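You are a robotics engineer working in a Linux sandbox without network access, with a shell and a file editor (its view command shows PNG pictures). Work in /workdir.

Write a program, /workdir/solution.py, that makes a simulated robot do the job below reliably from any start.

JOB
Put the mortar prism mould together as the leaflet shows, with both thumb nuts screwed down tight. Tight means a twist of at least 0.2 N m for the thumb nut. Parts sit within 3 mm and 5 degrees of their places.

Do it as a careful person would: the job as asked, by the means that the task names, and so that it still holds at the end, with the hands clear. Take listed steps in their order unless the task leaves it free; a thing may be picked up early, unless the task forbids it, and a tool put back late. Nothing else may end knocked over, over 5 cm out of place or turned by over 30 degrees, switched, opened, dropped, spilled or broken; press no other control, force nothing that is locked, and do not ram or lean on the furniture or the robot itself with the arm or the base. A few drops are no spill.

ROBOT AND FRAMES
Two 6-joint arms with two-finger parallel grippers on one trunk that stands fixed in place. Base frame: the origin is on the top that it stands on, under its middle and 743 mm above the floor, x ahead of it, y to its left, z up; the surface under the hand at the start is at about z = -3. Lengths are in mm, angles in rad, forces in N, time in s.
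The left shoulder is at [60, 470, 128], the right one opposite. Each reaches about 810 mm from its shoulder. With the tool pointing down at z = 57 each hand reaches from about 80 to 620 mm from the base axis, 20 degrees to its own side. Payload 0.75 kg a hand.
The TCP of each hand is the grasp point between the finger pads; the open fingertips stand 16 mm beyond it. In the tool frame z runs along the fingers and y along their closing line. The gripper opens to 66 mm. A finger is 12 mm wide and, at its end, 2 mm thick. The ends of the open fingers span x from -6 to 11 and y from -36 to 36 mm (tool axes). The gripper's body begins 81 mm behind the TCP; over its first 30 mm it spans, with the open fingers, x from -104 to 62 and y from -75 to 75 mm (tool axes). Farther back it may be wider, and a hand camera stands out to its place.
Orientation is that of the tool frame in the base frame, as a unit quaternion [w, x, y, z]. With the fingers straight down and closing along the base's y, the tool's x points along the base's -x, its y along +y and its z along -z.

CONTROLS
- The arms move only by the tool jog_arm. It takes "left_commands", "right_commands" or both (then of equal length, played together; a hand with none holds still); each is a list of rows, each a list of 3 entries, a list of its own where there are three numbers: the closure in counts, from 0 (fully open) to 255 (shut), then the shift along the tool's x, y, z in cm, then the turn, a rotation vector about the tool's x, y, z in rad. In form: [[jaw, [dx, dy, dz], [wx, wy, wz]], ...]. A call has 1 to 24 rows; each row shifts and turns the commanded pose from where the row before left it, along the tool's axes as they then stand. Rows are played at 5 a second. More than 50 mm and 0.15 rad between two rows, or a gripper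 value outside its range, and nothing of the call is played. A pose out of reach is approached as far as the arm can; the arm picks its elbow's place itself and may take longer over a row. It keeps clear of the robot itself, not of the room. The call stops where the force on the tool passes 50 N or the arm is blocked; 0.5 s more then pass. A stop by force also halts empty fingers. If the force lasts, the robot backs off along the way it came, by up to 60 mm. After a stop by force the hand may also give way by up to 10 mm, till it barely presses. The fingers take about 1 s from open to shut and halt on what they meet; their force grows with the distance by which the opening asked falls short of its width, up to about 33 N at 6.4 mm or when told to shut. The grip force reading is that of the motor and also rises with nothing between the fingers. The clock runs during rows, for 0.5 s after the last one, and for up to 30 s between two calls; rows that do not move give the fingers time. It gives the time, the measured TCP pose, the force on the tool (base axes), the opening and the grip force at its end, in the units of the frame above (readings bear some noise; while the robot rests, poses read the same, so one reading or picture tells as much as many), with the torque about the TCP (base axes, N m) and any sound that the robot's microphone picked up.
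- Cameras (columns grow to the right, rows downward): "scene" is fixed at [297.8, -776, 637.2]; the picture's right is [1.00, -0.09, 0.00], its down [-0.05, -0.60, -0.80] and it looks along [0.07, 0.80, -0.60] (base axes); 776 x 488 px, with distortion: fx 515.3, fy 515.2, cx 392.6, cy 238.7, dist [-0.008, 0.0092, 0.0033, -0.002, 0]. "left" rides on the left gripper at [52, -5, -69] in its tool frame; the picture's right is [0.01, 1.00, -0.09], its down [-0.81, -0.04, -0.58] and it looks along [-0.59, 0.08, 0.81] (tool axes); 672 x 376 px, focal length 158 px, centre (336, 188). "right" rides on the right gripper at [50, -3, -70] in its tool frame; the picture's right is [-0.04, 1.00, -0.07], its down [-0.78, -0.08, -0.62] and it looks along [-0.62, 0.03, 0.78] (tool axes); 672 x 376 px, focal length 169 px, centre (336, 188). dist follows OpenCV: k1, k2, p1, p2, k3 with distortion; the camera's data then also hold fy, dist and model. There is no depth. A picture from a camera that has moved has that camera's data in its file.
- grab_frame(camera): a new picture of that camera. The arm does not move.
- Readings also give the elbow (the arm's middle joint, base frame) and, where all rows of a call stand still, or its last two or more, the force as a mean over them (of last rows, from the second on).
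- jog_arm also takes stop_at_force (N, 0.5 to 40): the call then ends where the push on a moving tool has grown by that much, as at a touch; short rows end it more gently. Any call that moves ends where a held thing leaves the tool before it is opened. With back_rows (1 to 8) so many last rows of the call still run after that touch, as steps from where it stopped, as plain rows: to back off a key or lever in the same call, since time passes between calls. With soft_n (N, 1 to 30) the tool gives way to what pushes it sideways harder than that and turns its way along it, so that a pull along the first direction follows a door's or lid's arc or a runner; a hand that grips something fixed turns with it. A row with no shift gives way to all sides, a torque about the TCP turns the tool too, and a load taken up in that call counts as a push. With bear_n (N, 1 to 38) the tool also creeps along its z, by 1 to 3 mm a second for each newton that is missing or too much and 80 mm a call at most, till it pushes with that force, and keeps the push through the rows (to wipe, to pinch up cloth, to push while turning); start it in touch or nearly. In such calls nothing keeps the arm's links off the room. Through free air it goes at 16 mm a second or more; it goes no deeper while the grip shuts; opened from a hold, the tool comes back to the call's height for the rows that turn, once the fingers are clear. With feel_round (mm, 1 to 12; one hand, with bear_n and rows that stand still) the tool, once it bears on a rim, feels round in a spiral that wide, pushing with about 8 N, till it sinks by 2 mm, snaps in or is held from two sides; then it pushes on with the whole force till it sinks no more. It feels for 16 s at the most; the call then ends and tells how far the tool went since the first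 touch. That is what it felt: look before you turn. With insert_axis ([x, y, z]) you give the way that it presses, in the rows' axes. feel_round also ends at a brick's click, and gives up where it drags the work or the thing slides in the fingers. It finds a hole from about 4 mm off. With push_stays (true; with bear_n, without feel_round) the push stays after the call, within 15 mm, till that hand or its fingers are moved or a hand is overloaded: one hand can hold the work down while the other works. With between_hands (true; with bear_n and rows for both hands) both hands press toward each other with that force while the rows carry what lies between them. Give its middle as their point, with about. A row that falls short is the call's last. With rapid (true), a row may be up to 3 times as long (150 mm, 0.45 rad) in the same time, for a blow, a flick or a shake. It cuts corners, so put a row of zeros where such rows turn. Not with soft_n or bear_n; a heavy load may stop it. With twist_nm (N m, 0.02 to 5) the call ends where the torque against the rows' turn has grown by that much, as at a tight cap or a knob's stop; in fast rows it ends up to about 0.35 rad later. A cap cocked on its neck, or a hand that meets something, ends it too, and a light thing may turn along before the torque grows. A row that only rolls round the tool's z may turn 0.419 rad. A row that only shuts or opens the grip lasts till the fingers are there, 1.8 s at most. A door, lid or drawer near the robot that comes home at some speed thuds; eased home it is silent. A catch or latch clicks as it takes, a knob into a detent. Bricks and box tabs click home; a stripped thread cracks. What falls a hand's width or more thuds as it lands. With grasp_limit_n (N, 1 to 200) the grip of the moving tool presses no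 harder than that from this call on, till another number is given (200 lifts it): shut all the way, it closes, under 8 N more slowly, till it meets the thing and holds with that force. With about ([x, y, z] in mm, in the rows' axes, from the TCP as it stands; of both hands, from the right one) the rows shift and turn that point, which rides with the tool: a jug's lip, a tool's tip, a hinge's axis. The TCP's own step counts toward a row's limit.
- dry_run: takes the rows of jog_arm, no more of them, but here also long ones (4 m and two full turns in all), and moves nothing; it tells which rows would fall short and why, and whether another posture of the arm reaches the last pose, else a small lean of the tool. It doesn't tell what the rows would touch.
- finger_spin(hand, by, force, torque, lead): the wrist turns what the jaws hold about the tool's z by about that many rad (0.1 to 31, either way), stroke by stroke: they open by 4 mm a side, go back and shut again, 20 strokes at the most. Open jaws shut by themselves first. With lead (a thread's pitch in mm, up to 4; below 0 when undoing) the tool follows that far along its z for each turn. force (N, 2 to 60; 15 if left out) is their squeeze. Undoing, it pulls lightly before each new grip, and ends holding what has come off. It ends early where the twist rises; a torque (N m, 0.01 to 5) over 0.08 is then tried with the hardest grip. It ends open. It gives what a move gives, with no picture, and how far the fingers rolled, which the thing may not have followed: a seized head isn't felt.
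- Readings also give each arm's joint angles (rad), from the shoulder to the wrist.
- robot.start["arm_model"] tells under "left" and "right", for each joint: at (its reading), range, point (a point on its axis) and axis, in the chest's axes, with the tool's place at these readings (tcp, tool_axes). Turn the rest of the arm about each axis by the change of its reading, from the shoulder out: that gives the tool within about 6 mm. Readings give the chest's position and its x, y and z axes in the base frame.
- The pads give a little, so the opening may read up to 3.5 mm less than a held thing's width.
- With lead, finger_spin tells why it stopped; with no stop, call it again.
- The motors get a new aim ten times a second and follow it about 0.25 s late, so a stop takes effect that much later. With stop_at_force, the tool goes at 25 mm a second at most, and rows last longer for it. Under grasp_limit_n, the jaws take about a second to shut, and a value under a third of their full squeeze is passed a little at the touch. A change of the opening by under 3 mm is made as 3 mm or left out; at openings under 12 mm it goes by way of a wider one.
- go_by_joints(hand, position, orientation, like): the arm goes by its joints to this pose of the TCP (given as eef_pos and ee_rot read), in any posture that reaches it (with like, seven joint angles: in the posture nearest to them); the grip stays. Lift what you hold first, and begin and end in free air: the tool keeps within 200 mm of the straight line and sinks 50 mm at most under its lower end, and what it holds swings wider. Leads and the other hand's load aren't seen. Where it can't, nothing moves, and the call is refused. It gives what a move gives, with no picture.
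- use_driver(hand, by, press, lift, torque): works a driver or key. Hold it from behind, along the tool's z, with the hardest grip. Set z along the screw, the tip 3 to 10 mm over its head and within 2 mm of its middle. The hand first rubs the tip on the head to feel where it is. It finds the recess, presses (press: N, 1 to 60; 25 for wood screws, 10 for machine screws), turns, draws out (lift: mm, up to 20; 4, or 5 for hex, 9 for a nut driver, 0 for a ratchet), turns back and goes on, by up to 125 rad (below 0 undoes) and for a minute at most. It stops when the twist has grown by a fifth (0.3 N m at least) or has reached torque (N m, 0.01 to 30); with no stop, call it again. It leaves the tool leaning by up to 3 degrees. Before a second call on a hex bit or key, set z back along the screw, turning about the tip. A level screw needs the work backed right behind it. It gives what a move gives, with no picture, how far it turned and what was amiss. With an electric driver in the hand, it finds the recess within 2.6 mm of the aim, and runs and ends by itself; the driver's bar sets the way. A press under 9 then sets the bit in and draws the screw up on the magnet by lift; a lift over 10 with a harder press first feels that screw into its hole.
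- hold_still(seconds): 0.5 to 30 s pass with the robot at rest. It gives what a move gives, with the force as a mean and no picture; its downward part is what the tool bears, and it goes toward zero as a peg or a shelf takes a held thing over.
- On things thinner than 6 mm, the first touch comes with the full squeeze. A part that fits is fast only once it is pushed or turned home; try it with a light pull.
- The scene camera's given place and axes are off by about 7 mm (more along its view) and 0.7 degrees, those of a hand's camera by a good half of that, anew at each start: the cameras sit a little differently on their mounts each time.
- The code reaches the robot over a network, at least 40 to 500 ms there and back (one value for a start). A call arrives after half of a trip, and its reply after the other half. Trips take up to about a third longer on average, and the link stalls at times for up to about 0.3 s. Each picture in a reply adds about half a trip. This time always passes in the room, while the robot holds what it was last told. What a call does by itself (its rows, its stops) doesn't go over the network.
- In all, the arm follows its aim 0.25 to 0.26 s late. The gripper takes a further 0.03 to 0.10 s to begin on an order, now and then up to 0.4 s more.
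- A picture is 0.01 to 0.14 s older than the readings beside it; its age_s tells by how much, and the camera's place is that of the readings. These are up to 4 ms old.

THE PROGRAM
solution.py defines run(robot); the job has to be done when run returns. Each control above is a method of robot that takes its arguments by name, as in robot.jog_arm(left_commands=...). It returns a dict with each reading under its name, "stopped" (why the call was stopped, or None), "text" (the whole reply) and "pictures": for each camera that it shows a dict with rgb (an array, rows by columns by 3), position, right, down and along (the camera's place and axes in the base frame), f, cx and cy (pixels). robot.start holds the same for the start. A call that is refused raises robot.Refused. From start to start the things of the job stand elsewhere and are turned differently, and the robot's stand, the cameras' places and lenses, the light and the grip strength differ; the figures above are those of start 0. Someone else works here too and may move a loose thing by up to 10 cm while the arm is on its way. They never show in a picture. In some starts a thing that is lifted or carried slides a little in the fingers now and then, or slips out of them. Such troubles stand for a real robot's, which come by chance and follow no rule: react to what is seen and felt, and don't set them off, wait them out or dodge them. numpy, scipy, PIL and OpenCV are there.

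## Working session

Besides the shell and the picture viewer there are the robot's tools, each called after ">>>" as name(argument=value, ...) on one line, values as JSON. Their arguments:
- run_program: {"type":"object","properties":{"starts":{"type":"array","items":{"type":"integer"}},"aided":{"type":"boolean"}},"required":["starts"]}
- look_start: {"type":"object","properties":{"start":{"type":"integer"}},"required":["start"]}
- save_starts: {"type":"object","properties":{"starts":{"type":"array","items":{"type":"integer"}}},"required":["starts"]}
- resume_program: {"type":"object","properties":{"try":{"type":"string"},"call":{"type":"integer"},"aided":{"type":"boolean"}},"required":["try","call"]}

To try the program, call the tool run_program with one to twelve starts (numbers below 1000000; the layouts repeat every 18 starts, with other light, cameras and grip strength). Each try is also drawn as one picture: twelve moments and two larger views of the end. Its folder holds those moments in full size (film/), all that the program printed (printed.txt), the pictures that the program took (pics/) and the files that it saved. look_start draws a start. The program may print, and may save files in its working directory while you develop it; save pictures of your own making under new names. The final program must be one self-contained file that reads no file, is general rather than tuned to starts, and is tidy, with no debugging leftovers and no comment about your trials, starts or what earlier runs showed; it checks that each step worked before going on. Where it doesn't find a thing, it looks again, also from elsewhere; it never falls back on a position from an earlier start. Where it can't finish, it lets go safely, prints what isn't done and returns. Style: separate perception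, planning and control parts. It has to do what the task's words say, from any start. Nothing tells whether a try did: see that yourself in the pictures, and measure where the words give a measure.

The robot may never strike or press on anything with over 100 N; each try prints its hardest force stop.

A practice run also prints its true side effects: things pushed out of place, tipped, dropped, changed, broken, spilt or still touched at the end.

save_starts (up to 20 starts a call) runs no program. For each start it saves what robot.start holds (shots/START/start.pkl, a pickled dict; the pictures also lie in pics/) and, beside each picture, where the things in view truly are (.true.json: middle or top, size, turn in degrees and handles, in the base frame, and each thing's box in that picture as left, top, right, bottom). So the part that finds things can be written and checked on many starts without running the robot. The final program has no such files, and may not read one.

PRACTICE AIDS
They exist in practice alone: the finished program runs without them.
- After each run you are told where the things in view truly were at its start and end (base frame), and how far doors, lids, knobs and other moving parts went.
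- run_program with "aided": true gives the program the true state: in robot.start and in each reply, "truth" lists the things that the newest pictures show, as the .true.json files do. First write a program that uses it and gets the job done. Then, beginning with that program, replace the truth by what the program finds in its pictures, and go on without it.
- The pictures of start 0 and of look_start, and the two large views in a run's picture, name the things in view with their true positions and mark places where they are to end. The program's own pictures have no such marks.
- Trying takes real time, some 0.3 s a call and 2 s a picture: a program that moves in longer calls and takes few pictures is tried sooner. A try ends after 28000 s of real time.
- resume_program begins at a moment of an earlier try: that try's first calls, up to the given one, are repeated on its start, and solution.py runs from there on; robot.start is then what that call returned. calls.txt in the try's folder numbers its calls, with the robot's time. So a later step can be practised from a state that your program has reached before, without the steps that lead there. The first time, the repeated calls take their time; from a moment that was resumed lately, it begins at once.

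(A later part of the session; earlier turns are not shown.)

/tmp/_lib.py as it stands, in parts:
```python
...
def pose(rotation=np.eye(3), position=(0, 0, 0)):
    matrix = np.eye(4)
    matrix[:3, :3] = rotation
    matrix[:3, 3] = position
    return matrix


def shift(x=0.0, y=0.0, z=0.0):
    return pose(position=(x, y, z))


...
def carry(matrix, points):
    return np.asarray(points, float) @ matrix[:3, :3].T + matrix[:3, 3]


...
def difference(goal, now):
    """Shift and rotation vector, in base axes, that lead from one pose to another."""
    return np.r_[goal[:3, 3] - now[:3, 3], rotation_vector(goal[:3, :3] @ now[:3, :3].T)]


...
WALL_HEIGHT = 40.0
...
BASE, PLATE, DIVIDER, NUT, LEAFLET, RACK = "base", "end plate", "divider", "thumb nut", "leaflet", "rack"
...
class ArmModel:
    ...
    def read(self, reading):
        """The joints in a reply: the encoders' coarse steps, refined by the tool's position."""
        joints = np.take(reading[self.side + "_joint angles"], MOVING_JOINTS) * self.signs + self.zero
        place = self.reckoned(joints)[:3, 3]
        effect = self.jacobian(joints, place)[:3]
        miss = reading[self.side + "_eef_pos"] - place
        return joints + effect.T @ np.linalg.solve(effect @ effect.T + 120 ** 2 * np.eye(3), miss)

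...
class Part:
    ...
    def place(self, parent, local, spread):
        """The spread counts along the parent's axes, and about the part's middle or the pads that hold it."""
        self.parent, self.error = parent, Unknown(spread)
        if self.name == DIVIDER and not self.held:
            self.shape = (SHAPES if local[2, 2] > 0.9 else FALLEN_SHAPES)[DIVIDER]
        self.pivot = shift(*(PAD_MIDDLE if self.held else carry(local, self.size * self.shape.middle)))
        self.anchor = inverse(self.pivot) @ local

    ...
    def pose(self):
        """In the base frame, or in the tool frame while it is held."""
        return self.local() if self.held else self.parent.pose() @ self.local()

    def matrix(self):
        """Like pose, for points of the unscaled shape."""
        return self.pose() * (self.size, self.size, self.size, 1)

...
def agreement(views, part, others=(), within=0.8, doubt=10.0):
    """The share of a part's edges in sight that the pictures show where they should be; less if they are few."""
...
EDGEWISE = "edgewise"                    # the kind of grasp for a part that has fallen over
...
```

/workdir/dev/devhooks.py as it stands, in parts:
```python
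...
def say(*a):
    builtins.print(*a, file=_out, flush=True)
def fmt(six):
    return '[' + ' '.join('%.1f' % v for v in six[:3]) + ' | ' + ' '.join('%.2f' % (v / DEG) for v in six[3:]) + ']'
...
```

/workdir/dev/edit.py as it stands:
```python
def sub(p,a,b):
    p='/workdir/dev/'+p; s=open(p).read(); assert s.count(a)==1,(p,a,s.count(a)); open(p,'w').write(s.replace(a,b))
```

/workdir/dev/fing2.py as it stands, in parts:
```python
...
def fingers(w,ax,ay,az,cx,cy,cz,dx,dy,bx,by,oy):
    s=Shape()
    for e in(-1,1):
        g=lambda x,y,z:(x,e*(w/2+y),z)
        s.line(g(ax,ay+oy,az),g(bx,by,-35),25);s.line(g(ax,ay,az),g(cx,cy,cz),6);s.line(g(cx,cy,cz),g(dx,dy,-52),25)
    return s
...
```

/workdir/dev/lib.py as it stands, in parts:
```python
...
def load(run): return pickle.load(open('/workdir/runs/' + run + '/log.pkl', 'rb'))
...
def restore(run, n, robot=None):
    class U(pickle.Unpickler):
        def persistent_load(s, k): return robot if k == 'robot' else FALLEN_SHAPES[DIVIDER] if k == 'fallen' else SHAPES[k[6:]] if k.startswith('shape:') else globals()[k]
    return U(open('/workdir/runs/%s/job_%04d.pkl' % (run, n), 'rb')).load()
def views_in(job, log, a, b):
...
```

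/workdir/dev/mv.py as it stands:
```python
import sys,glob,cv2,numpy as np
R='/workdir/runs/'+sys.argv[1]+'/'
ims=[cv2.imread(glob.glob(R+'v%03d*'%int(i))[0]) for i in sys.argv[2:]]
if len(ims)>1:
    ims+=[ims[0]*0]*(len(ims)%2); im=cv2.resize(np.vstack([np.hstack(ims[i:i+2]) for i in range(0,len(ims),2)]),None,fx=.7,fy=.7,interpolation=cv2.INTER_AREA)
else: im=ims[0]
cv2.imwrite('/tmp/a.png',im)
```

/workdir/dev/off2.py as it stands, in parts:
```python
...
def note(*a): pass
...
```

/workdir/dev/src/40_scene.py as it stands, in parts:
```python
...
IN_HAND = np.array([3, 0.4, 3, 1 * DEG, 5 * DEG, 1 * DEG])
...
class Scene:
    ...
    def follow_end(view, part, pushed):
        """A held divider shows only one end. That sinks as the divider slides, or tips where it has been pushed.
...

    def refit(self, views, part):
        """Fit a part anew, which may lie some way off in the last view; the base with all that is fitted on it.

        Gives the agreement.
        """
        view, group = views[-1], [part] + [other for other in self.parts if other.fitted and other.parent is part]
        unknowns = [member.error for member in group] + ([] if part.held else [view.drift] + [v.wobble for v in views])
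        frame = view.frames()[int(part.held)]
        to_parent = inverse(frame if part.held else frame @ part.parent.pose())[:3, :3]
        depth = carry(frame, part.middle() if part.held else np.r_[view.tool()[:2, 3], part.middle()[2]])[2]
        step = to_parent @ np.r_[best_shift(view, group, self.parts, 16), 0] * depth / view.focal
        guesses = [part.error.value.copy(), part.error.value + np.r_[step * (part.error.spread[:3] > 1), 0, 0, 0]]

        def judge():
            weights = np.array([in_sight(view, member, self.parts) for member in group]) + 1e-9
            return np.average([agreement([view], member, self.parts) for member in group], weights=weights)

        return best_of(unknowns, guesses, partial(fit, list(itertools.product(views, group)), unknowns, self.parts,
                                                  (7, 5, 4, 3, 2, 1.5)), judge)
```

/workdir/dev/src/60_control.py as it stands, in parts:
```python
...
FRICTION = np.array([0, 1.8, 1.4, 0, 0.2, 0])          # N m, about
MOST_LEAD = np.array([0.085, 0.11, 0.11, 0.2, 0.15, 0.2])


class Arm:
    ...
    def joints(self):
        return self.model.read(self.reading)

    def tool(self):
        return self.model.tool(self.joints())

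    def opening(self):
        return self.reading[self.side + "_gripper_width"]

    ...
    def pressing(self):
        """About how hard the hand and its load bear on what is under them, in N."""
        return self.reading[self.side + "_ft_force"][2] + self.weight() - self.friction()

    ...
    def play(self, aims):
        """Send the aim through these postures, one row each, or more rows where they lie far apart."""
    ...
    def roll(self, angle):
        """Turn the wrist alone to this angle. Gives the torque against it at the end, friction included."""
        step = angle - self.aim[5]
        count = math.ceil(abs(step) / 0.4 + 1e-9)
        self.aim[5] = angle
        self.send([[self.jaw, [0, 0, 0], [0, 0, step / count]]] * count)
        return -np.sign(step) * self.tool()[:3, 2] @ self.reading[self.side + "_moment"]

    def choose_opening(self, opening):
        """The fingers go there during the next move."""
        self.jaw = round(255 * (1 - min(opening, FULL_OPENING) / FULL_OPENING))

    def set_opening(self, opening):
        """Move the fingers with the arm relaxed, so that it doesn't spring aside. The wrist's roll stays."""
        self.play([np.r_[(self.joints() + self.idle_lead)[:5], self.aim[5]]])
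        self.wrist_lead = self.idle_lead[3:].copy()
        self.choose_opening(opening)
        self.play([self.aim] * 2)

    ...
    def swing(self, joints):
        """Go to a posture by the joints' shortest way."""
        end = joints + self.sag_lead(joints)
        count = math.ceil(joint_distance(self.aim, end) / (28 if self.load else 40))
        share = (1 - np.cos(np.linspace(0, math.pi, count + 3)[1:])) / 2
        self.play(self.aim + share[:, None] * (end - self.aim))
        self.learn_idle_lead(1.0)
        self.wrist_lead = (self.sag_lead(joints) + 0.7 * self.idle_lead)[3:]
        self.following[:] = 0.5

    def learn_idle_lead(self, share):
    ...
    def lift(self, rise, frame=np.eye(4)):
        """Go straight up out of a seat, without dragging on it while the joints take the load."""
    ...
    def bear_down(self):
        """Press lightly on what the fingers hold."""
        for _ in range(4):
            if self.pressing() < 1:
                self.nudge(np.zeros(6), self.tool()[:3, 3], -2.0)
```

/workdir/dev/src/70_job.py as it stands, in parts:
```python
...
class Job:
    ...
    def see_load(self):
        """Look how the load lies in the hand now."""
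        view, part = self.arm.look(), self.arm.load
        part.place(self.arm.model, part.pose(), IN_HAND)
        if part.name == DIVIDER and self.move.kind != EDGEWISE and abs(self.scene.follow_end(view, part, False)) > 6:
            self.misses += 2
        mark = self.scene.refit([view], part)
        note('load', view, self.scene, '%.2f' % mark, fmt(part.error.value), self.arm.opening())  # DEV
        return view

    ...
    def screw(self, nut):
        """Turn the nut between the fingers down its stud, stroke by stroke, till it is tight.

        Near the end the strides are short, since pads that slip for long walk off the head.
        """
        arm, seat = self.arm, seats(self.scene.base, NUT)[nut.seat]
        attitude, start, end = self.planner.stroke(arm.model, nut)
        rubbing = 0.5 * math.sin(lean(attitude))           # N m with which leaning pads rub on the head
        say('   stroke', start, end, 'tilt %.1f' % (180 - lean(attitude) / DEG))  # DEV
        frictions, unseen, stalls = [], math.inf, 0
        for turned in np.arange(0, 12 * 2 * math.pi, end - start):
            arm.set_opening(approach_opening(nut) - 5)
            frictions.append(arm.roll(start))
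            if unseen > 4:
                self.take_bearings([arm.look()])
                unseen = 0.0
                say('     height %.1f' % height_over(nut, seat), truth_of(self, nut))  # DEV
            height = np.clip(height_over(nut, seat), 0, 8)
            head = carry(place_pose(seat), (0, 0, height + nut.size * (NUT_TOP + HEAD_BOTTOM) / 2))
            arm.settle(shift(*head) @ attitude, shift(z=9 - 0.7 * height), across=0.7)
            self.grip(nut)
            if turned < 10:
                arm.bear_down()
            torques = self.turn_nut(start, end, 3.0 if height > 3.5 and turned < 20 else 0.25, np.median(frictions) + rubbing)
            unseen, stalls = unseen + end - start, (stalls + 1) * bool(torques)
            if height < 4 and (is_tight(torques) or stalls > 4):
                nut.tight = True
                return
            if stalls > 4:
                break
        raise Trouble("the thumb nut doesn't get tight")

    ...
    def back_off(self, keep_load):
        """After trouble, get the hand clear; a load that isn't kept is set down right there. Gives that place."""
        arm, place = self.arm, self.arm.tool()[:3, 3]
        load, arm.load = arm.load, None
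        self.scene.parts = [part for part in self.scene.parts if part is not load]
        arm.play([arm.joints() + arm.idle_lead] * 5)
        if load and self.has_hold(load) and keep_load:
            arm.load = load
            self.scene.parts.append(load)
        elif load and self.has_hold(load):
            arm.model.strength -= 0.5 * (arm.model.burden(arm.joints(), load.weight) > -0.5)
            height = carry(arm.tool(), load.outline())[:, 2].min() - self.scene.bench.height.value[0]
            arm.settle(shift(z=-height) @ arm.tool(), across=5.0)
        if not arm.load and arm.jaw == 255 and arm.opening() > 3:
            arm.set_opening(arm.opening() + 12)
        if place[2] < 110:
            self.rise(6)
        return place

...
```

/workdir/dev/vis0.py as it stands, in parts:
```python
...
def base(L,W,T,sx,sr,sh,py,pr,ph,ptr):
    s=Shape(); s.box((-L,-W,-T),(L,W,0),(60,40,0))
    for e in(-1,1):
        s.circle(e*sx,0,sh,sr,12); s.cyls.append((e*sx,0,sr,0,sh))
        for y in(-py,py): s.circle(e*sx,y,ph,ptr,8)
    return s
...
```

```bash
cd /workdir/dev; sed -n '/^ROUTE end plate 43/,/TROUBLE 159/p' ../runs/030_start102/out.txt | grep -v "ins h" | cut -c1-140 | sed -E 's/ +/ /g' | head -120
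```

```text
ROUTE end plate 43 [ 360.31 -373.81 15.16] [('right', (0, 10), array([ 419., -276., 9.]))]
 swung right [0.32 0.25 1.73 0.01 1.33 0.24] [363.9 -364.9 98.3 | 11.12 -169.29 0.27]
 [000] pick 0.89 [-1.3 0.0 0.0 | -0.04 -0.01 -0.14] [-0.1 -0.0 0.2 | -0.13 0.00 -0.03]
 nudge [-2.7 -2.9 -0.0 | -0.62 -0.42 -0.56] rise -14.0 stir 0.0 z 87.8 press -4.7 [0.5 0.2 0.8] [ -2. -1. 3. -11. 6. 8.]
 nudge [6.1 0.9 -0.0 | 0.12 -1.56 0.07] rise -14.0 stir 0.0 z 74.2 press -2.5 [0.5 0.5 0.9] [-1. 5. 3. -8. 3. 8.]
 nudge [2.6 1.2 -0.0 | 0.15 -0.35 -0.03] rise -9.2 stir 0.0 z 64.4 press -3.1 [0.5 0.8 1. ] [-1. 6. 3. -7. 2. 7.]
 nudge [1.3 0.9 -0.0 | 0.04 -0.07 0.08] rise -2.8 stir 0.0 z 61.6 press -2.7 [0.5 0.7 1. ] [-1. 8. 2. -6. 3. 4.]
 [001] pick 0.87 [-1.6 -0.1 0.0 | -0.07 0.01 -0.20] [-0.2 0.0 0.2 | -0.13 0.13 -0.02]
 nudge [-0.3 0.3 -0.0 | -0.06 0.14 0.05] rise -14.0 stir 0.0 z 47.5 press -3.1 [0.5 0.9 1. ] [-1. 9. 1. -4. 6. 2.]
 nudge [0.6 0.5 -0.0 | -0.02 0.09 0.10] rise -14.0 stir 0.0 z 33.2 press -2.7 [0.5 0.9 0.8] [ 0. 4. 7. -8. 0. 1.]
 nudge [-0.2 -0.5 -0.0 | -0.20 -0.11 0.27] rise -4.6 stir 0.0 z 28.7 press -3.6 [0.5 0.6 0.9] [ 0. 10. 1. -10. 9. -0.]
 nudge [1.3 0.1 -0.0 | -0.22 -0.03 0.19] rise -1.8 stir 0.0 z 25.4 press -3.1 [0.5 0.9 1. ] [ 0. 7. -0. -11. 9. 5.]
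 closed 11.1 11.331565549069307 [0.1 0.1 0.7 | -0.24 0.13 -0.26]
 nudge [0.0 0.0 0.0 | 0.00 0.00 0.00] rise 5.0 stir 0.0 z 25.3 press -5.2 [0. 0. 0.] [ -0. -13. -6. -9. 5. 4.]
 nudge [-0.0 -0.0 0.0 | 0.01 -0.04 -0.00] rise 5.0 stir 0.0 z 27.2 press -11.3 [0. 0.2 0.1] [ -1. -22. -13. -9. 2. 4.]
 nudge [-0.1 -0.2 0.0 | -0.05 0.10 -0.02] rise 5.0 stir 0.0 z 32.6 press -11.4 [0. 0.5 0.6] [ -1. -25. -11. -8. 3. 6.]
 nudge [-3.7 -1.0 0.0 | -0.25 0.96 -0.15] rise 5.0 stir 0.0 z 39.0 press -11.5 [0. 0.8 0.7] [ -1. -23. -13. -7. 8. 7.]
 [002] load 0.77 [0.5 -0.1 0.2 | 0.36 -0.16 0.31] 11.1
SAVED 63 t=143 real 235
DELIVER end plate 63 [('right', (0, 10), array([ 419., -276., 9.]))]
 swung right [0.53 0.55 1.26 0.06 1.49 0.51] [423.9 -250.2 121.6 | 4.96 -170.58 -1.03]
 nudge [-2.9 0.8 -0.0 | -0.51 0.68 -0.28] rise -14.0 stir 0.0 z 112.1 press -2.2 [0.5 0.6 0.6] [ 6. -3. 5. -1. -2. 5.]
 nudge [2.1 0.4 -0.0 | -0.38 -0.50 0.17] rise -14.0 stir 0.0 z 97.9 press -1.2 [0.3 0.8 0.8] [ 8. -4. 6. -4. -6. 1.]
 nudge [4.3 1.7 -0.0 | 0.02 -1.12 0.32] rise -10.3 stir 0.0 z 85.7 press -0.9 [0.4 0.9 0.9] [ 8. -4. 2. -4. 2. -6.]
 [003] load 0.81 [0.2 -0.0 -0.2 | 0.02 0.11 -0.05] 11.1
 [004] bearings 0.65 [-0.5 -0.1 -0.0 | 0.00 -0.00 0.00] [-0.3 0.1 -0.3 | 0.06 -0.02 0.05]
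 nudge [1.2 0.5 -0.0 | -0.08 -0.44 0.44] rise -11.7 stir 0.0 z 74.9 press 0.3 [0.4 1. 0.8] [ 5. -6. 9. -2. -7. -10.]
 nudge [0.4 -0.5 -0.0 | -0.03 -0.30 0.05] rise -4.5 stir 0.0 z 70.0 press -0.6 [0.4 0.4 0.9] [ 6. -1. -0. -5. 1. -7.]
 nudge [2.2 0.7 -0.0 | 0.00 -0.33 -0.03] rise 0.0 stir 0.0 z 69.2 press 1.6 [0.4 0.8 1. ] [-13. -3. -0. -17. 1. -1.]
 nudge [4.7 -9.5 -0.0 | -0.78 -0.17 -1.13] rise 0.0 stir 0.0 z 68.2 press 1.7 [0.8 0.8 1. ] [-13. -3. -2. -24. 4. 5.]
 [005] load 0.35 [0.2 -0.6 2.5 | 0.88 1.61 0.25] 11.2
 [006] bearings 0.46 [-0.4 -0.3 0.0 | -0.00 -0.00 -0.04] [-0.2 0.2 -0.1 | 0.02 0.01 0.05]
 nudge [0.3 1.0 -0.0 | 1.61 -0.95 0.33] rise -2.0 stir 0.0 z 64.1 press 1.6 [0.8 0.3 0.8] [-13. -15. 6. -13. -4. -6.]
 nudge [-1.0 1.8 -0.0 | 1.44 -0.41 0.43] rise -0.0 stir 0.0 z 63.8 press 2.4 [0.8 0.3 0.8] [ -9. -14. 4. -13. 4. -3.]
 nudge [-1.4 1.6 -0.0 | 0.95 -0.49 0.08] rise -0.0 stir 0.0 z 63.6 press 2.3 [0.8 0.3 0.8] [ -8. -15. 4. -7. 3. -3.]
 nudge [-1.4 1.4 -0.0 | 0.78 -0.58 -0.07] rise -0.0 stir 0.0 z 63.6 press 1.0 [0.8 0.3 0.8] [ -8. -15. 4. -0. 4. -5.]
 nudge [-1.4 1.4 -0.0 | 0.78 -0.58 -0.07] rise -0.0 stir 0.0 z 63.7 press 3.0 [0.8 0.3 0.8] [ -5. -15. 4. -1. 3. -4.]
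 nudge [-0.9 1.5 -0.0 | 0.49 -0.89 0.11] rise -0.0 stir 0.0 z 63.8 press 1.9 [0.8 0.3 0.8] [ -3. -15. 4. 3. 4. -7.]
 nudge [-0.9 1.5 -0.0 | 0.28 -0.99 0.21] rise -0.0 stir 0.0 z 63.7 press 1.4 [0.8 0.3 0.8] [ 1. -15. 3. 3. 4. -6.]
 nudge [-0.7 1.4 -0.0 | -0.07 -1.20 0.14] rise -0.0 stir 0.0 z 63.7 press 1.7 [0.8 0.3 0.8] [ 3. -14. 2. 4. 4. -2.]
 nudge [-0.6 1.3 -0.0 | -0.38 -1.32 -0.13] rise -0.0 stir 0.0 z 63.7 press 1.7 [0.8 0.3 0.8] [ 3. -14. 2. 9. 4. -3.]
 nudge [-0.6 1.3 -0.0 | -0.41 -1.35 -0.09] rise -0.0 stir 0.0 z 63.8 press 2.5 [0.8 0.3 0.8] [ 5. -15. 2. 10. 4. -2.]
 nudge [-0.6 1.0 -0.0 | -0.64 -1.45 0.01] rise -2.0 stir 0.0 z 63.7 press 2.2 [0.8 0.1 0.8] [ 6. -7. 2. 11. 5. -3.]
 nudge [-0.6 0.8 -0.0 | -0.83 -1.50 0.11] rise -2.0 stir 0.0 z 63.6 press 1.9 [0.8 0.1 0.8] [ 8. 1. 2. 12. 5. -4.]
 nudge [-0.5 0.6 -0.0 | -0.99 -1.59 0.14] rise -2.0 stir 0.0 z 62.9 press 3.6 [0.8 0.1 0.8] [ 9. 8. 2. 11. 7. -3.]
 nudge [-0.7 -0.1 -0.0 | -1.21 -1.66 -0.01] rise -2.0 stir 0.0 z 62.8 press 7.8 [0.8 0.4 0.8] [12. 12. 8. 7. -1. 1.]
 nudge [-0.5 -0.0 -0.0 | -1.33 -2.17 0.01] rise -1.0 stir 1.1 z 62.7 press 12.0 [0.8 0.5 0.8] [14. 14. 10. 4. -0. 3.]
 nudge [-0.3 -0.1 -0.0 | -1.51 -2.47 0.07] rise -0.0 stir 1.4 z 62.7 press 9.1 [0.8 0.5 0.8] [15. 12. 13. 3. -0. 1.]
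 nudge [-0.2 -0.1 -0.0 | -1.54 -2.63 0.14] rise -1.0 stir 1.6 z 62.5 press 12.1 [0.8 0.6 0.8] [16. 13. 16. 1. -3. -1.]
 nudge [-0.1 -0.1 -0.0 | -1.56 -2.89 0.23] rise -0.0 stir 1.9 z 62.5 press 11.6 [0.8 0.6 0.8] [16. 13. 16. 1. 0. -5.]
 nudge [-0.0 -0.0 -0.0 | -1.56 -2.88 0.25] rise -1.0 stir 2.1 z 62.4 press 15.3 [0.8 0.3 0.8] [17. 16. 16. 0. -1. -7.]
 nudge [-0.0 -0.1 -0.0 | -1.61 -2.91 0.17] rise -0.0 stir 2.4 z 62.3 press 14.0 [0.8 0.3 0.8] [17. 16. 16. 1. -1. -6.]
 nudge [0.1 0.2 -0.0 | -1.58 -3.00 0.01] rise -0.0 stir 2.6 z 62.2 press 13.9 [0.8 0.3 0.8] [17. 15. 16. 1. -2. -8.]
 nudge [0.1 0.2 -0.0 | -1.57 -3.01 0.06] rise -0.0 stir 2.9 z 62.1 press 15.1 [0.8 0.3 0.8] [17. 15. 16. 2. -2. -8.]
 nudge [0.1 0.2 -0.0 | -1.57 -3.01 0.01] rise -0.0 stir 3.1 z 62.0 press 13.8 [0.8 0.3 0.8] [18. 15. 16. -0. -3. -7.]
 not inserted 19.5
 nudge [0.0 0.0 0.0 | 0.00 0.00 0.00] rise 5.0 stir 0.0 z 62.0 press 9.2 [0. 0. 0.] [18. 4. 6. 0. -2. -7.]
 nudge [-0.0 -0.1 0.0 | -0.01 0.01 -0.01] rise 5.0 stir 0.0 z 62.0 press 1.8 [0. 0. 0.] [18. -6. -3. -0. -2. -6.]
 nudge [-0.0 -0.1 0.0 | -0.01 0.01 -0.01] rise 5.0 stir 0.0 z 62.0 press 1.6 [0. 0. 0.] [ 18. -17. -13. -1. -2. -6.]
 nudge [-0.0 -0.1 0.0 | -0.01 0.01 -0.01] rise 5.0 stir 0.0 z 63.5 press -2.8 [0. 0. 0.4] [ 17. -27. -16. 2. -8. -6.]
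 nudge [-0.5 -0.2 0.0 | 0.14 0.06 -0.20] rise 5.0 stir 0.0 z 64.8 press -8.3 [0. 0. 0.4] [ 16. -37. -21. 2. -3. 0.]
 nudge [-0.7 -0.4 0.0 | 0.13 -0.00 -0.36] rise 5.0 stir 0.0 z 71.0 press -12.6 [0. 0.6 0.5] [ 14. -37. -24. 6. -3. 3.]
 nudge [-1.6 -1.0 0.0 | 0.10 0.60 -0.43] rise 5.0 stir 0.0 z 76.4 press -11.4 [0. 0.8 0.8] [ 11. -38. -24. 6. -2. 9.]
 nudge [-1.7 -0.8 -0.0 | -1.54 -2.40 -0.41] rise -3.4 stir 0.0 z 78.0 press -7.5 [0.1 0.9 0.6] [ 23. -38. -7. 11. -11. 3.]
 nudge [-1.5 -0.9 -0.0 | -1.57 -1.55 0.02] rise -4.4 stir 0.0 z 77.8 press -6.1 [0.2 1. 0.6] [ 33. -33. 1. 12. -1. 5.]
 nudge [-0.9 -0.9 -0.0 | -1.55 -0.95 -0.23] rise -4.3 stir 0.0 z 76.4 press -4.3 [0.5 0.4 0.8] [ 36. -24. -1. 13. 3. 12.]
 nudge [0.2 -1.4 -0.0 | -1.35 -0.44 -0.67] rise -3.4 stir 0.0 z 75.0 press -3.4 [0.8 0.2 0.9] [ 35. -16. -0. 12. 1. 9.]
 nudge [0.6 -2.1 -0.0 | -0.88 0.04 -0.06] rise -2.6 stir 0.0 z 73.3 press -2.5 [0.8 0.1 1. ] [30. -7. -3. 11. 7. 8.]
 nudge [0.7 -2.3 -0.0 | -0.55 0.41 -0.14] rise -1.6 stir 0.0 z 73.1 press -1.9 [0.7 0.1 0.6] [27. 1. -5. 7. 7. 14.]
 nudge [0.6 -2.3 -0.0 | -0.25 0.55 -0.48] rise -1.6 stir 0.0 z 68.8 press -3.1 [0.3 0.6 0.9] [21. -3. -2. 3. 5. 13.]
 nudge [1.4 -2.9 0.0 | 0.25 0.02 -0.14] rise 0.0 stir 0.0 z 68.7 press -0.9 [0.1 0.7 0.9] [13. -3. -2. -2. 7. 11.]
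 nudge [1.3 -2.9 0.0 | 0.45 0.21 0.07] rise 0.0 stir 0.0 z 68.5 press -2.7 [0. 0.7 0.9] [ 4. -3. -2. -12. 7. 11.]
 nudge [1.4 -2.9 0.0 | 0.54 0.22 0.10] rise 0.0 stir 0.0 z 68.5 press -0.7 [0. 0.6 0.9] [ -5. -4. -2. -19. 8. 9.]
 nudge [1.0 -2.4 0.0 | 0.74 0.34 0.26] rise 0.0 stir 0.0 z 68.3 press -2.4 [0. 0.4 0.9] [-13. -5. -2. -19. 8. 7.]
 [007] load 0.35 [0.2 -0.7 2.5 | 2.39 0.45 0.06] 11.2
 [008] bearings 0.51 [-0.5 -0.4 0.0 | 0.00 0.00 0.09] [-0.3 0.2 0.4 | 0.06 -0.05 0.06]
 nudge [0.3 1.1 -0.0 | 3.66 0.26 0.01] rise -2.0 stir 0.0 z 67.0 press 0.8 [0. 0.4 0.9] [-12. 0. -1. -14. 3. 2.]
 nudge [0.1 1.5 -0.0 | 3.75 0.20 0.22] rise -0.0 stir 0.0 z 67.0 press 2.1 [0. 0.4 0.9] [-12. 0. -1. -10. 2. -3.]
 nudge [0.1 1.5 -0.0 | 3.75 0.20 0.22] rise -0.0 stir 0.0 z 65.8 press 0.0 [0. 0.4 0.9] [-11. -2. -1. -6. 3. -8.]
 nudge [-0.4 1.9 -0.0 | 3.74 0.18 0.27] rise -0.0 stir 0.0 z 65.1 press -1.1 [0. 0.4 0.9] [-5. -4. -2. -8. 2. -1.]
 nudge [-0.7 2.0 -0.0 | 3.23 -0.14 0.01] rise -0.0 stir 0.0 z 65.1 press -1.1 [0. 0.4 0.9] [-5. -4. -2. 1. 1. -5.]
 nudge [-0.7 2.0 -0.0 | 3.23 -0.14 0.01] rise -0.0 stir 0.0 z 64.4 press -1.0 [0. 0.4 0.9] [-1. -6. -2. 1. 0. -2.]
 nudge [-0.6 2.3 -0.0 | 2.90 -0.43 0.01] rise -0.0 stir 0.0 z 64.3 press -1.5 [0. 0.4 0.9] [ 4. -6. -2. 1. 1. -0.]
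 nudge [-1.0 1.8 -0.0 | 2.41 -0.60 0.12] rise -0.0 stir 0.0 z 64.1 press -0.1 [0. 0.4 0.9] [ 7. -7. -2. 5. 2. -3.]
 nudge [-0.9 2.1 -0.0 | 2.18 -0.76 0.24] rise -0.0 stir 0.0 z 64.1 press -2.1 [0. 0.4 0.9] [ 9. -7. -2. 12. 1. -7.]
 nudge [-1.0 2.2 -0.0 | 2.05 -0.82 0.15] rise -0.0 stir 0.0 z 64.4 press -2.6 [0. 0.4 0.9] [14. -7. -2. 12. -0. -4.]
 nudge [-1.2 2.1 -0.0 | 1.52 -1.09 0.09] rise -0.0 stir 0.0 z 64.5 press -2.1 [0. 0.4 0.9] [19. -7. -2. 12. 1. 1.]
 nudge [-1.3 2.1 -0.0 | 1.01 -1.33 0.02] rise -0.0 stir 0.0 z 64.3 press -2.1 [0. 0.4 0.9] [19. -7. -2. 21. 1. -4.]
 nudge [-0.8 1.8 -0.0 | 0.96 -1.46 0.06] rise -2.0 stir 0.0 z 63.6 press 1.7 [0. 0.3 0.9] [20. -1. -3. 21. 2. -4.]
 nudge [-0.6 0.7 -0.0 | 0.61 -1.59 0.04] rise -2.0 stir 0.0 z 62.6 press 3.2 [0. 0.3 0.9] [24. 4. -3. 17. 2. 2.]
 nudge [-0.4 0.6 -0.0 | 0.25 -1.89 -0.08] rise -2.0 stir 0.0 z 62.6 press 7.4 [0. 0.2 0.9] [25. 11. -1. 19. -1. 2.]
 nudge [-0.4 0.6 -0.0 | 0.18 -2.03 0.03] rise -2.0 stir 0.0 z 62.5 press 11.5 [0. 0.2 0.9] [25. 17. 1. 21. -3. 0.]
 nudge [-0.3 0.6 -0.0 | 0.24 -2.16 0.01] rise -1.0 stir 1.1 z 62.4 press 13.9 [0. 0.7 0.9] [ 30. 16. 7. 13. -11. 6.]
 nudge [-0.1 0.5 -0.0 | -0.15 -2.82 0.09] rise -0.0 stir 1.4 z 62.3 press 13.9 [0. 0.7 0.9] [ 31. 14. 11. 15. -10. 1.]
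 nudge [-0.0 0.5 -0.0 | -0.13 -3.02 0.26] rise -0.0 stir 1.6 z 62.2 press 14.9 [0. 0.7 0.9] [33. 13. 11. 15. -8. -2.]
 nudge [-0.1 0.5 -0.0 | -0.25 -3.09 0.28] rise -0.0 stir 1.9 z 62.2 press 14.4 [0. 0.7 0.9] [34. 13. 10. 14. -7. -5.]
 nudge [-0.0 0.4 -0.0 | -0.43 -3.17 0.26] rise -0.0 stir 2.1 z 62.2 press 13.9 [0. 0.7 0.9] [35. 13. 11. 15. -7. -8.]
 nudge [-0.4 0.3 -0.0 | -0.52 -3.16 0.22] rise -0.0 stir 2.4 z 62.0 press 13.1 [0. 0.7 0.9] [36. 13. 11. 15. -6. -9.]
 nudge [-0.3 0.4 -0.0 | -0.60 -3.22 0.14] rise -0.0 stir 2.6 z 61.9 press 12.9 [0. 0.7 0.9] [37. 13. 10. 15. -5. -8.]
 nudge [-0.4 0.3 -0.0 | -0.76 -3.25 0.05] rise -0.0 stir 2.9 z 61.8 press 12.0 [0. 0.7 0.9] [38. 12. 11. 14. -6. -5.]
 nudge [-0.5 0.3 -0.0 | -0.88 -3.35 -0.12] rise -0.0 stir 3.1 z 61.5 press 13.0 [0. 0.7 0.9] [ 39. 11. 10. 14. -3. -11.]
 not inserted 17.0
 nudge [0.0 0.0 0.0 | 0.00 0.00 0.00] rise 5.0 stir 0.0 z 61.6 press 7.4 [0. 0. 0.] [39. 0. 1. 14. -6. -6.]
 nudge [-0.1 -0.0 0.0 | -0.03 -0.01 -0.24] rise 5.0 stir 0.0 z 61.6 press 2.6 [0. 0. 0.] [ 39. -10. -8. 14. -5. -2.]
 nudge [-0.1 -0.1 0.0 | -0.04 -0.00 -0.25] rise 5.0 stir 0.0 z 61.6 press -1.9 [0. 0. 0.] [ 38. -21. -17. 15. -5. 2.]
 nudge [-0.1 -0.1 0.0 | 0.03 0.05 -0.33] rise 5.0 stir 0.0 z 62.3 press -11.3 [0. 0. 0.2] [ 37. -31. -24. 16. -6. 6.]
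 nudge [-0.7 -0.3 0.0 | 0.09 0.13 -0.31] rise 5.0 stir 0.0 z 63.7 press -13.5 [0. 0. 0.4] [ 35. -41. -28. 19. -6. 7.]
 nudge [-0.8 -0.7 0.0 | 0.31 0.18 -0.30] rise 5.0 stir 0.0 z 68.3 press -14.5 [0. 0.2 0.8] [ 31. -49. -24. 18. -10. 6.]
 nudge [-1.7 -2.0 0.0 | 0.34 0.31 -0.17] rise 5.0 stir 0.0 z 76.6 press -13.4 [0. 0.7 0.6] [ 26. -44. -25. 16. -0. 6.]
 nudge [-2.4 -1.9 -0.0 | -0.81 -2.46 0.52] rise -2.2 stir 0.0 z 86.2 press -5.4 [0.6 0.9 0.4] [ 5. -37. 4. 3. 1. 0.]
 nudge [1.7 -18.0 -0.0 | -2.46 -0.71 -1.28] rise -7.8 stir 0.0 z 79.0 press -4.8 [0.3 0.9 0.7] [ -4. -34. 4. -7. 6. 7.]
 nudge [5.8 -2.6 -0.0 | 0.87 -0.90 -0.33] rise -4.2 stir 0.0 z 79.2 press 0.1 [0.2 0.4 0.9] [-13. -23. 4. -12. -6. 5.]
 nudge [3.2 -1.5 -0.0 | 0.88 0.18 0.06] rise -4.3 stir 0.0 z 78.8 press 4.0 [0.2 0.2 1. ] [-21. -10. 1. -18. 4. 2.]
 nudge [0.2 -1.7 -0.0 | 0.46 1.24 0.38] rise -3.8 stir 0.0 z 76.0 press 0.1 [0.7 0.2 0.4] [-19. -0. -3. -15. 11. 0.]
 nudge [-2.3 2.9 -0.0 | 0.72 1.36 0.63] rise -2.1 stir 0.0 z 71.0 press -2.9 [0.9 0.7 0.2] [-15. -2. -8. -8. 10. -4.]
 nudge [-1.3 3.4 0.0 | 0.59 0.48 0.40] rise 0.0 stir 0.0 z 69.4 press -3.4 [0.9 0.9 0.2] [ -7. -6. -10. -7. 8. -0.]
 nudge [-1.7 3.5 0.0 | -0.06 -0.01 0.19] rise 2.4 stir 0.0 z 69.9 press -6.0 [0.3 0.4 0.5] [ -2. -11. -11. 1. 6. 1.]
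 nudge [-2.0 3.3 0.0 | -0.09 -0.12 -0.03] rise 2.1 stir 0.0 z 70.3 press -6.5 [0.1 0.2 0.3] [ 7. -15. -14. 6. 11. 2.]
 nudge [-2.0 2.9 0.0 | -0.41 -0.26 0.08] rise 1.9 stir 0.0 z 72.3 press -8.5 [0.1 0.1 0.7] [ 17. -20. -12. 14. 3. -1.]
 nudge [-1.9 2.9 0.0 | -0.50 -0.53 0.06] rise 0.0 stir 0.0 z 72.6 press -6.4 [0. 0. 0.3] [ 27. -22. -8. 26. 3. -6.]
```

```bash
cd /workdir/dev; python3 mv.py 030_start102 4 6 8 10; grep -E "^\s+\[0(09|1[0-9]|2[0-9]|3[0-9])\]" ../runs/030_start102/out.txt | grep -v around | cut -c1-110
```

```text
  [013] pick 0.91 [-0.5 -0.0 0.1 | -0.24 0.14 0.20] [-0.0 0.0 0.3 | -0.01 0.01 0.00]
  [014] pick 0.84 [-0.3 -0.3 0.2 | -0.34 0.12 0.20] [-0.0 0.0 0.5 | -0.08 -0.12 -0.05]
  [015] load 0.76 [-0.0 0.1 -0.2 | 0.17 -0.12 -0.06] 11.1
  [016] load 0.73 [0.2 -0.0 -0.3 | 0.28 0.24 0.12] 11.1
  [017] bearings 0.78 [-0.2 -0.7 0.0 | 0.00 -0.00 -0.12] [0.1 -0.4 0.8 | -0.21 0.00 -0.04]
  [018] load 0.78 [-0.1 -0.0 0.0 | -0.06 -0.08 -0.01] 11.1
  [019] bearings 0.71 [-0.1 -0.3 0.0 | 0.00 0.00 0.04] [-0.0 -0.1 0.7 | -0.22 0.01 -0.02]
  [020] bearings 0.86 [-0.1 0.7 0.0 | -0.01 -0.00 0.02] [-0.1 0.4 1.2 | 0.11 -0.10 0.03]
  [021] pick 0.91 [0.0 0.3 0.0 | 0.02 -0.02 0.23] [-0.1 -0.0 0.2 | -0.00 0.08 0.00]
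  [022] pick 0.87 [-0.4 0.2 0.0 | 0.05 -0.02 0.17] [-0.2 -0.0 0.3 | -0.07 0.25 -0.02]
  [023] load 0.83 [0.2 -0.0 0.3 | 0.14 0.04 0.31] 11.1
  [024] load 0.81 [0.2 -0.0 -0.4 | 0.02 0.37 -0.08] 11.1
  [025] bearings 0.75 [-0.5 0.3 0.0 | -0.00 0.00 0.21] [-0.1 0.2 1.2 | 0.13 0.09 0.07]
  [026] load 0.82 [0.0 -0.0 -0.1 | 0.01 0.09 -0.00] 11.1
  [027] bearings 0.68 [-0.3 -0.0 0.0 | 0.00 0.00 0.04] [-0.2 -0.0 1.1 | 0.07 0.03 0.02]
  [028] load 0.81 [0.1 -0.0 -0.0 | 0.89 -0.14 0.34] 11.1
  [029] bearings 0.66 [-0.1 -0.2 0.0 | 0.00 0.00 0.07] [-0.4 -0.1 1.2 | 0.00 0.05 0.00]
  [030] bearings 0.83 [0.1 -0.8 0.0 | 0.01 -0.00 0.15] [-0.5 -0.5 1.3 | -0.37 -0.15 -0.18]
  [031] pick 0.80 [0.7 -0.3 0.1 | 0.01 -0.01 -0.12] [-0.6 -0.1 0.9 | 0.01 -0.09 -0.00]
  [032] pick 0.85 [0.9 0.3 0.4 | 0.04 -0.07 -0.20] [-1.6 -0.0 2.7 | 0.13 -0.11 0.13]
  [033] load 0.80 [-0.9 -0.1 0.7 | 0.19 4.22 -0.20] 27.0
  [034] load 0.80 [-0.9 0.0 3.4 | -0.03 0.62 0.03] 27.0
  [035] load 0.80 [0.0 -0.0 -0.2 | 0.01 -0.16 0.01] 27.0
  [036] pick 0.81 [-3.2 -4.5 -0.1 | -0.03 0.13 -0.01] [-0.4 0.3 -0.6 | -0.02 -0.46 0.01]
  [037] pick 0.77 [-4.1 -4.4 0.0 | -0.21 -0.01 -0.00] [-0.4 0.3 0.5 | -0.25 -0.16 -0.06]
  [038] load 0.76 [-0.7 -0.1 0.8 | -0.06 0.65 0.02] 26.9
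  [039] load 0.76 [-0.3 0.0 0.3 | 0.23 -0.03 -0.01] 26.9
```

View /tmp/a.png

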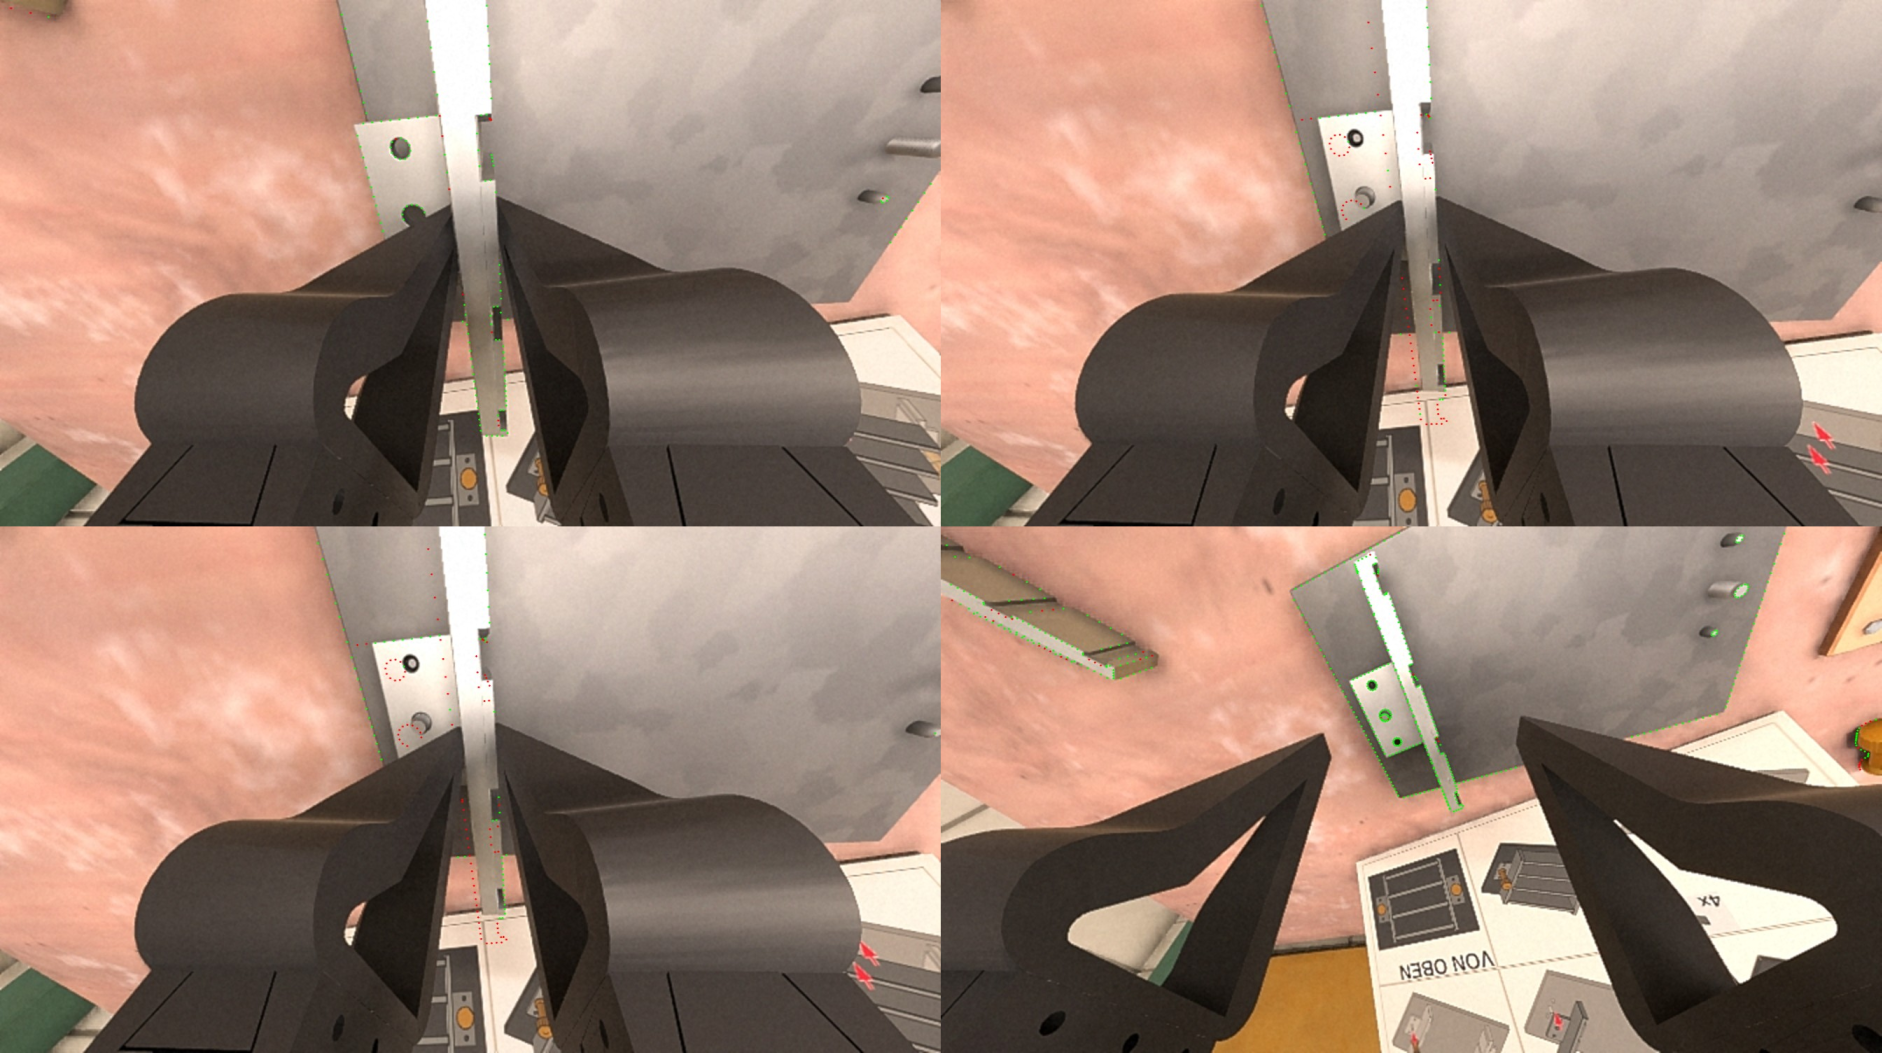

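```bash
cd /workdir/dev; grep -n "def best_of" -A22 src/30_view.py; grep -n "set_opening" src/*.py | cut -c1-120
```

```text
273:def best_of(unknowns, guesses, improve, judge):
274-    """Improve each guess at the first unknown and keep the outcome that is judged best; gives its mark."""
275-    start, outcomes = [unknown.value.copy() for unknown in unknowns], []
276-    for guess in guesses:
277-        for unknown, value in zip(unknowns, [guess] + start[1:]):
278-            unknown.value = np.array(value, float)
279-        improve()
280-        outcomes.append((judge(), [unknown.value for unknown in unknowns]))
281-    mark, values = max(outcomes, key=lambda outcome: outcome[0])
282-    for unknown, value in zip(unknowns, values):
283-        unknown.value = value
284-    return mark
285-
286-
287-def fit_mount(model, pictures, opening):
288-    """Find the camera's place on the hand from its fingers, which stay sharp in a blend of pictures."""
289-    blend = dict(pictures[0], rgb=np.mean([picture["rgb"] for picture in pictures], 0))
290-    view = View(model, blend, opening)
291-    view.clear[3:-3, 3:-3] = True
292-    fingers = Part("fingers", Unknown(1, 1), model, np.eye(4), np.ones(6), fingers_shape(opening))
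293-    best_of([model.mount_error], itertools.product((-5, 0, 5), (-5, 0, 5), (-20, -10, 0, 10, 20), [0], [0], [0]),
294-            lambda: fit([(view, fingers)], [model.mount_error], (), (14, 10, 8, 5, 3, 2)),
295-            lambda: agreement([view], fingers, within=0.4))
src/60_control.py:111:    def set_opening(self, opening):
src/70_job.py:161:        self.arm.set_opening(0)
src/70_job.py:223:        arm.set_opening(arm.opening() + 8)
src/70_job.py:275:        self.arm.set_opening(approach_opening(part, self.move.kind))
src/70_job.py:308:            arm.set_opening(approach_opening(nut) - 5)
src/70_job.py:413:            arm.set_opening(arm.opening() + 12)
```

```bash
cd /workdir/dev; cat > /tmp/e.py <<'E'
from edit import sub
sub('src/40_scene.py','''    def refit(self, views, part):
''','''    def follow_slide(self, view, part):
        """Fit a held part anew. If it doesn't show well where it was, it may have slid down in the fingers."""
        held, outcomes = part.pose(), []
        for slide in (0, 6, 12, 18):
            if not outcomes or outcomes[0][0] < 0.62:
                part.place(part.parent, shift(*-slide * view.tool()[2, :3]) @ held, IN_HAND)
                outcomes.append((self.refit([view], part) - 0.08 * bool(slide), part.pose()))
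        part.place(part.parent, max(outcomes, key=lambda outcome: outcome[0])[1], IN_HAND)
        say('     slide', [round(o[0], 2) for o in outcomes], fmt(difference(part.pose(), held))) if len(outcomes) > 1 else 0  # DEV

    def refit(self, views, part):
''')
sub('src/70_job.py','''        part.place(self.arm.model, part.pose(), IN_HAND)
        if part.name == DIVIDER and self.move.kind != EDGEWISE and abs(self.scene.follow_end(view, part, False)) > 6:
            self.misses += 2
        mark = self.scene.refit([view], part)
        note('load', view, self.scene, '%.2f' % mark, fmt(part.error.value), self.arm.opening())  # DEV
''','''        was = part.pose()  # DEV
        if part.name == DIVIDER and self.move.kind != EDGEWISE:
            self.misses += 2 * (abs(self.scene.follow_end(view, part, False)) > 6)
            self.scene.refit([view], part)
        else:
            self.scene.follow_slide(view, part)
        note('load', view, self.scene, '%.2f' % agreement([view], part, self.scene.parts), fmt(difference(part.pose(), was)), self.arm.opening())  # DEV
''')
sub('src/60_control.py','''        """Move the fingers with the arm relaxed, so that it doesn't spring aside. The wrist's roll stays."""
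        self.play([np.r_[(self.joints() + self.idle_lead)[:5], self.aim[5]]])
        self.wrist_lead = self.idle_lead[3:].copy()
''','''        """Move the fingers. An arm that holds or touches something is relaxed first, so that it doesn't spring aside."""
        if self.jaw == SHUT or self.pressing() > 0:
            self.play([np.r_[(self.joints() + self.idle_lead)[:5], self.aim[5]]])
            self.wrist_lead = self.idle_lead[3:].copy()
''')
sub('src/60_control.py','''MOST_LEAD = np.array([0.085, 0.11, 0.11, 0.2, 0.15, 0.2])
''','''MOST_LEAD = np.array([0.085, 0.11, 0.11, 0.2, 0.15, 0.2])
SHUT = 255
''')
sub('src/60_control.py','round(255 * (1','round(SHUT * (1')
sub('src/70_job.py','arm.jaw == 255','arm.jaw == SHUT')
sub('src/70_job.py','''        frictions, unseen, stalls = [], math.inf, 0
''','''        over_wall = carry(self.scene.base.matrix(), (0, 0, WALL_HEIGHT))[2] + 15.5
        frictions, unseen, stalls = [], math.inf, 0
''')
sub('src/70_job.py','''            frictions.append(arm.roll(start))
''','''            arm.lift(over_wall - arm.tool()[2, 3])
            frictions.append(arm.roll(start))
''')
sub('src/70_job.py','''            if turned < 10:
                arm.bear_down()
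''','''            if turned < 10:
                arm.bear_down()
            say('     over wall %.1f' % (arm.tool()[2, 3] - over_wall))  # DEV
''')
sub('src/60_control.py','''        self.following[:] = 0
        for _ in range(25):''','''        self.following *= rise <= 0
        for _ in range(25):''')
E
PYTHONPATH=. python3 /tmp/e.py; cat > t17.py <<'E'
exec(open('lib.py').read())
run='030_start102'; st,log=load(run); job=restore(run,63); part=job.arm.load
vs=views_in(job,log,63,120)
for v in vs:
    job.scene.follow_slide(v,part); print(v.n,agreement([v],part,job.scene.parts))
E
python3 t17.py
```

```text
68 0.8074816105500707
     slide [np.float64(0.35), np.float64(0.5), np.float64(0.69), np.float64(0.76)] [-2.4 -0.3 22.4 | 0.46 -2.36 0.31]
73 0.8447229825500129
115 0.8519584094839436
```

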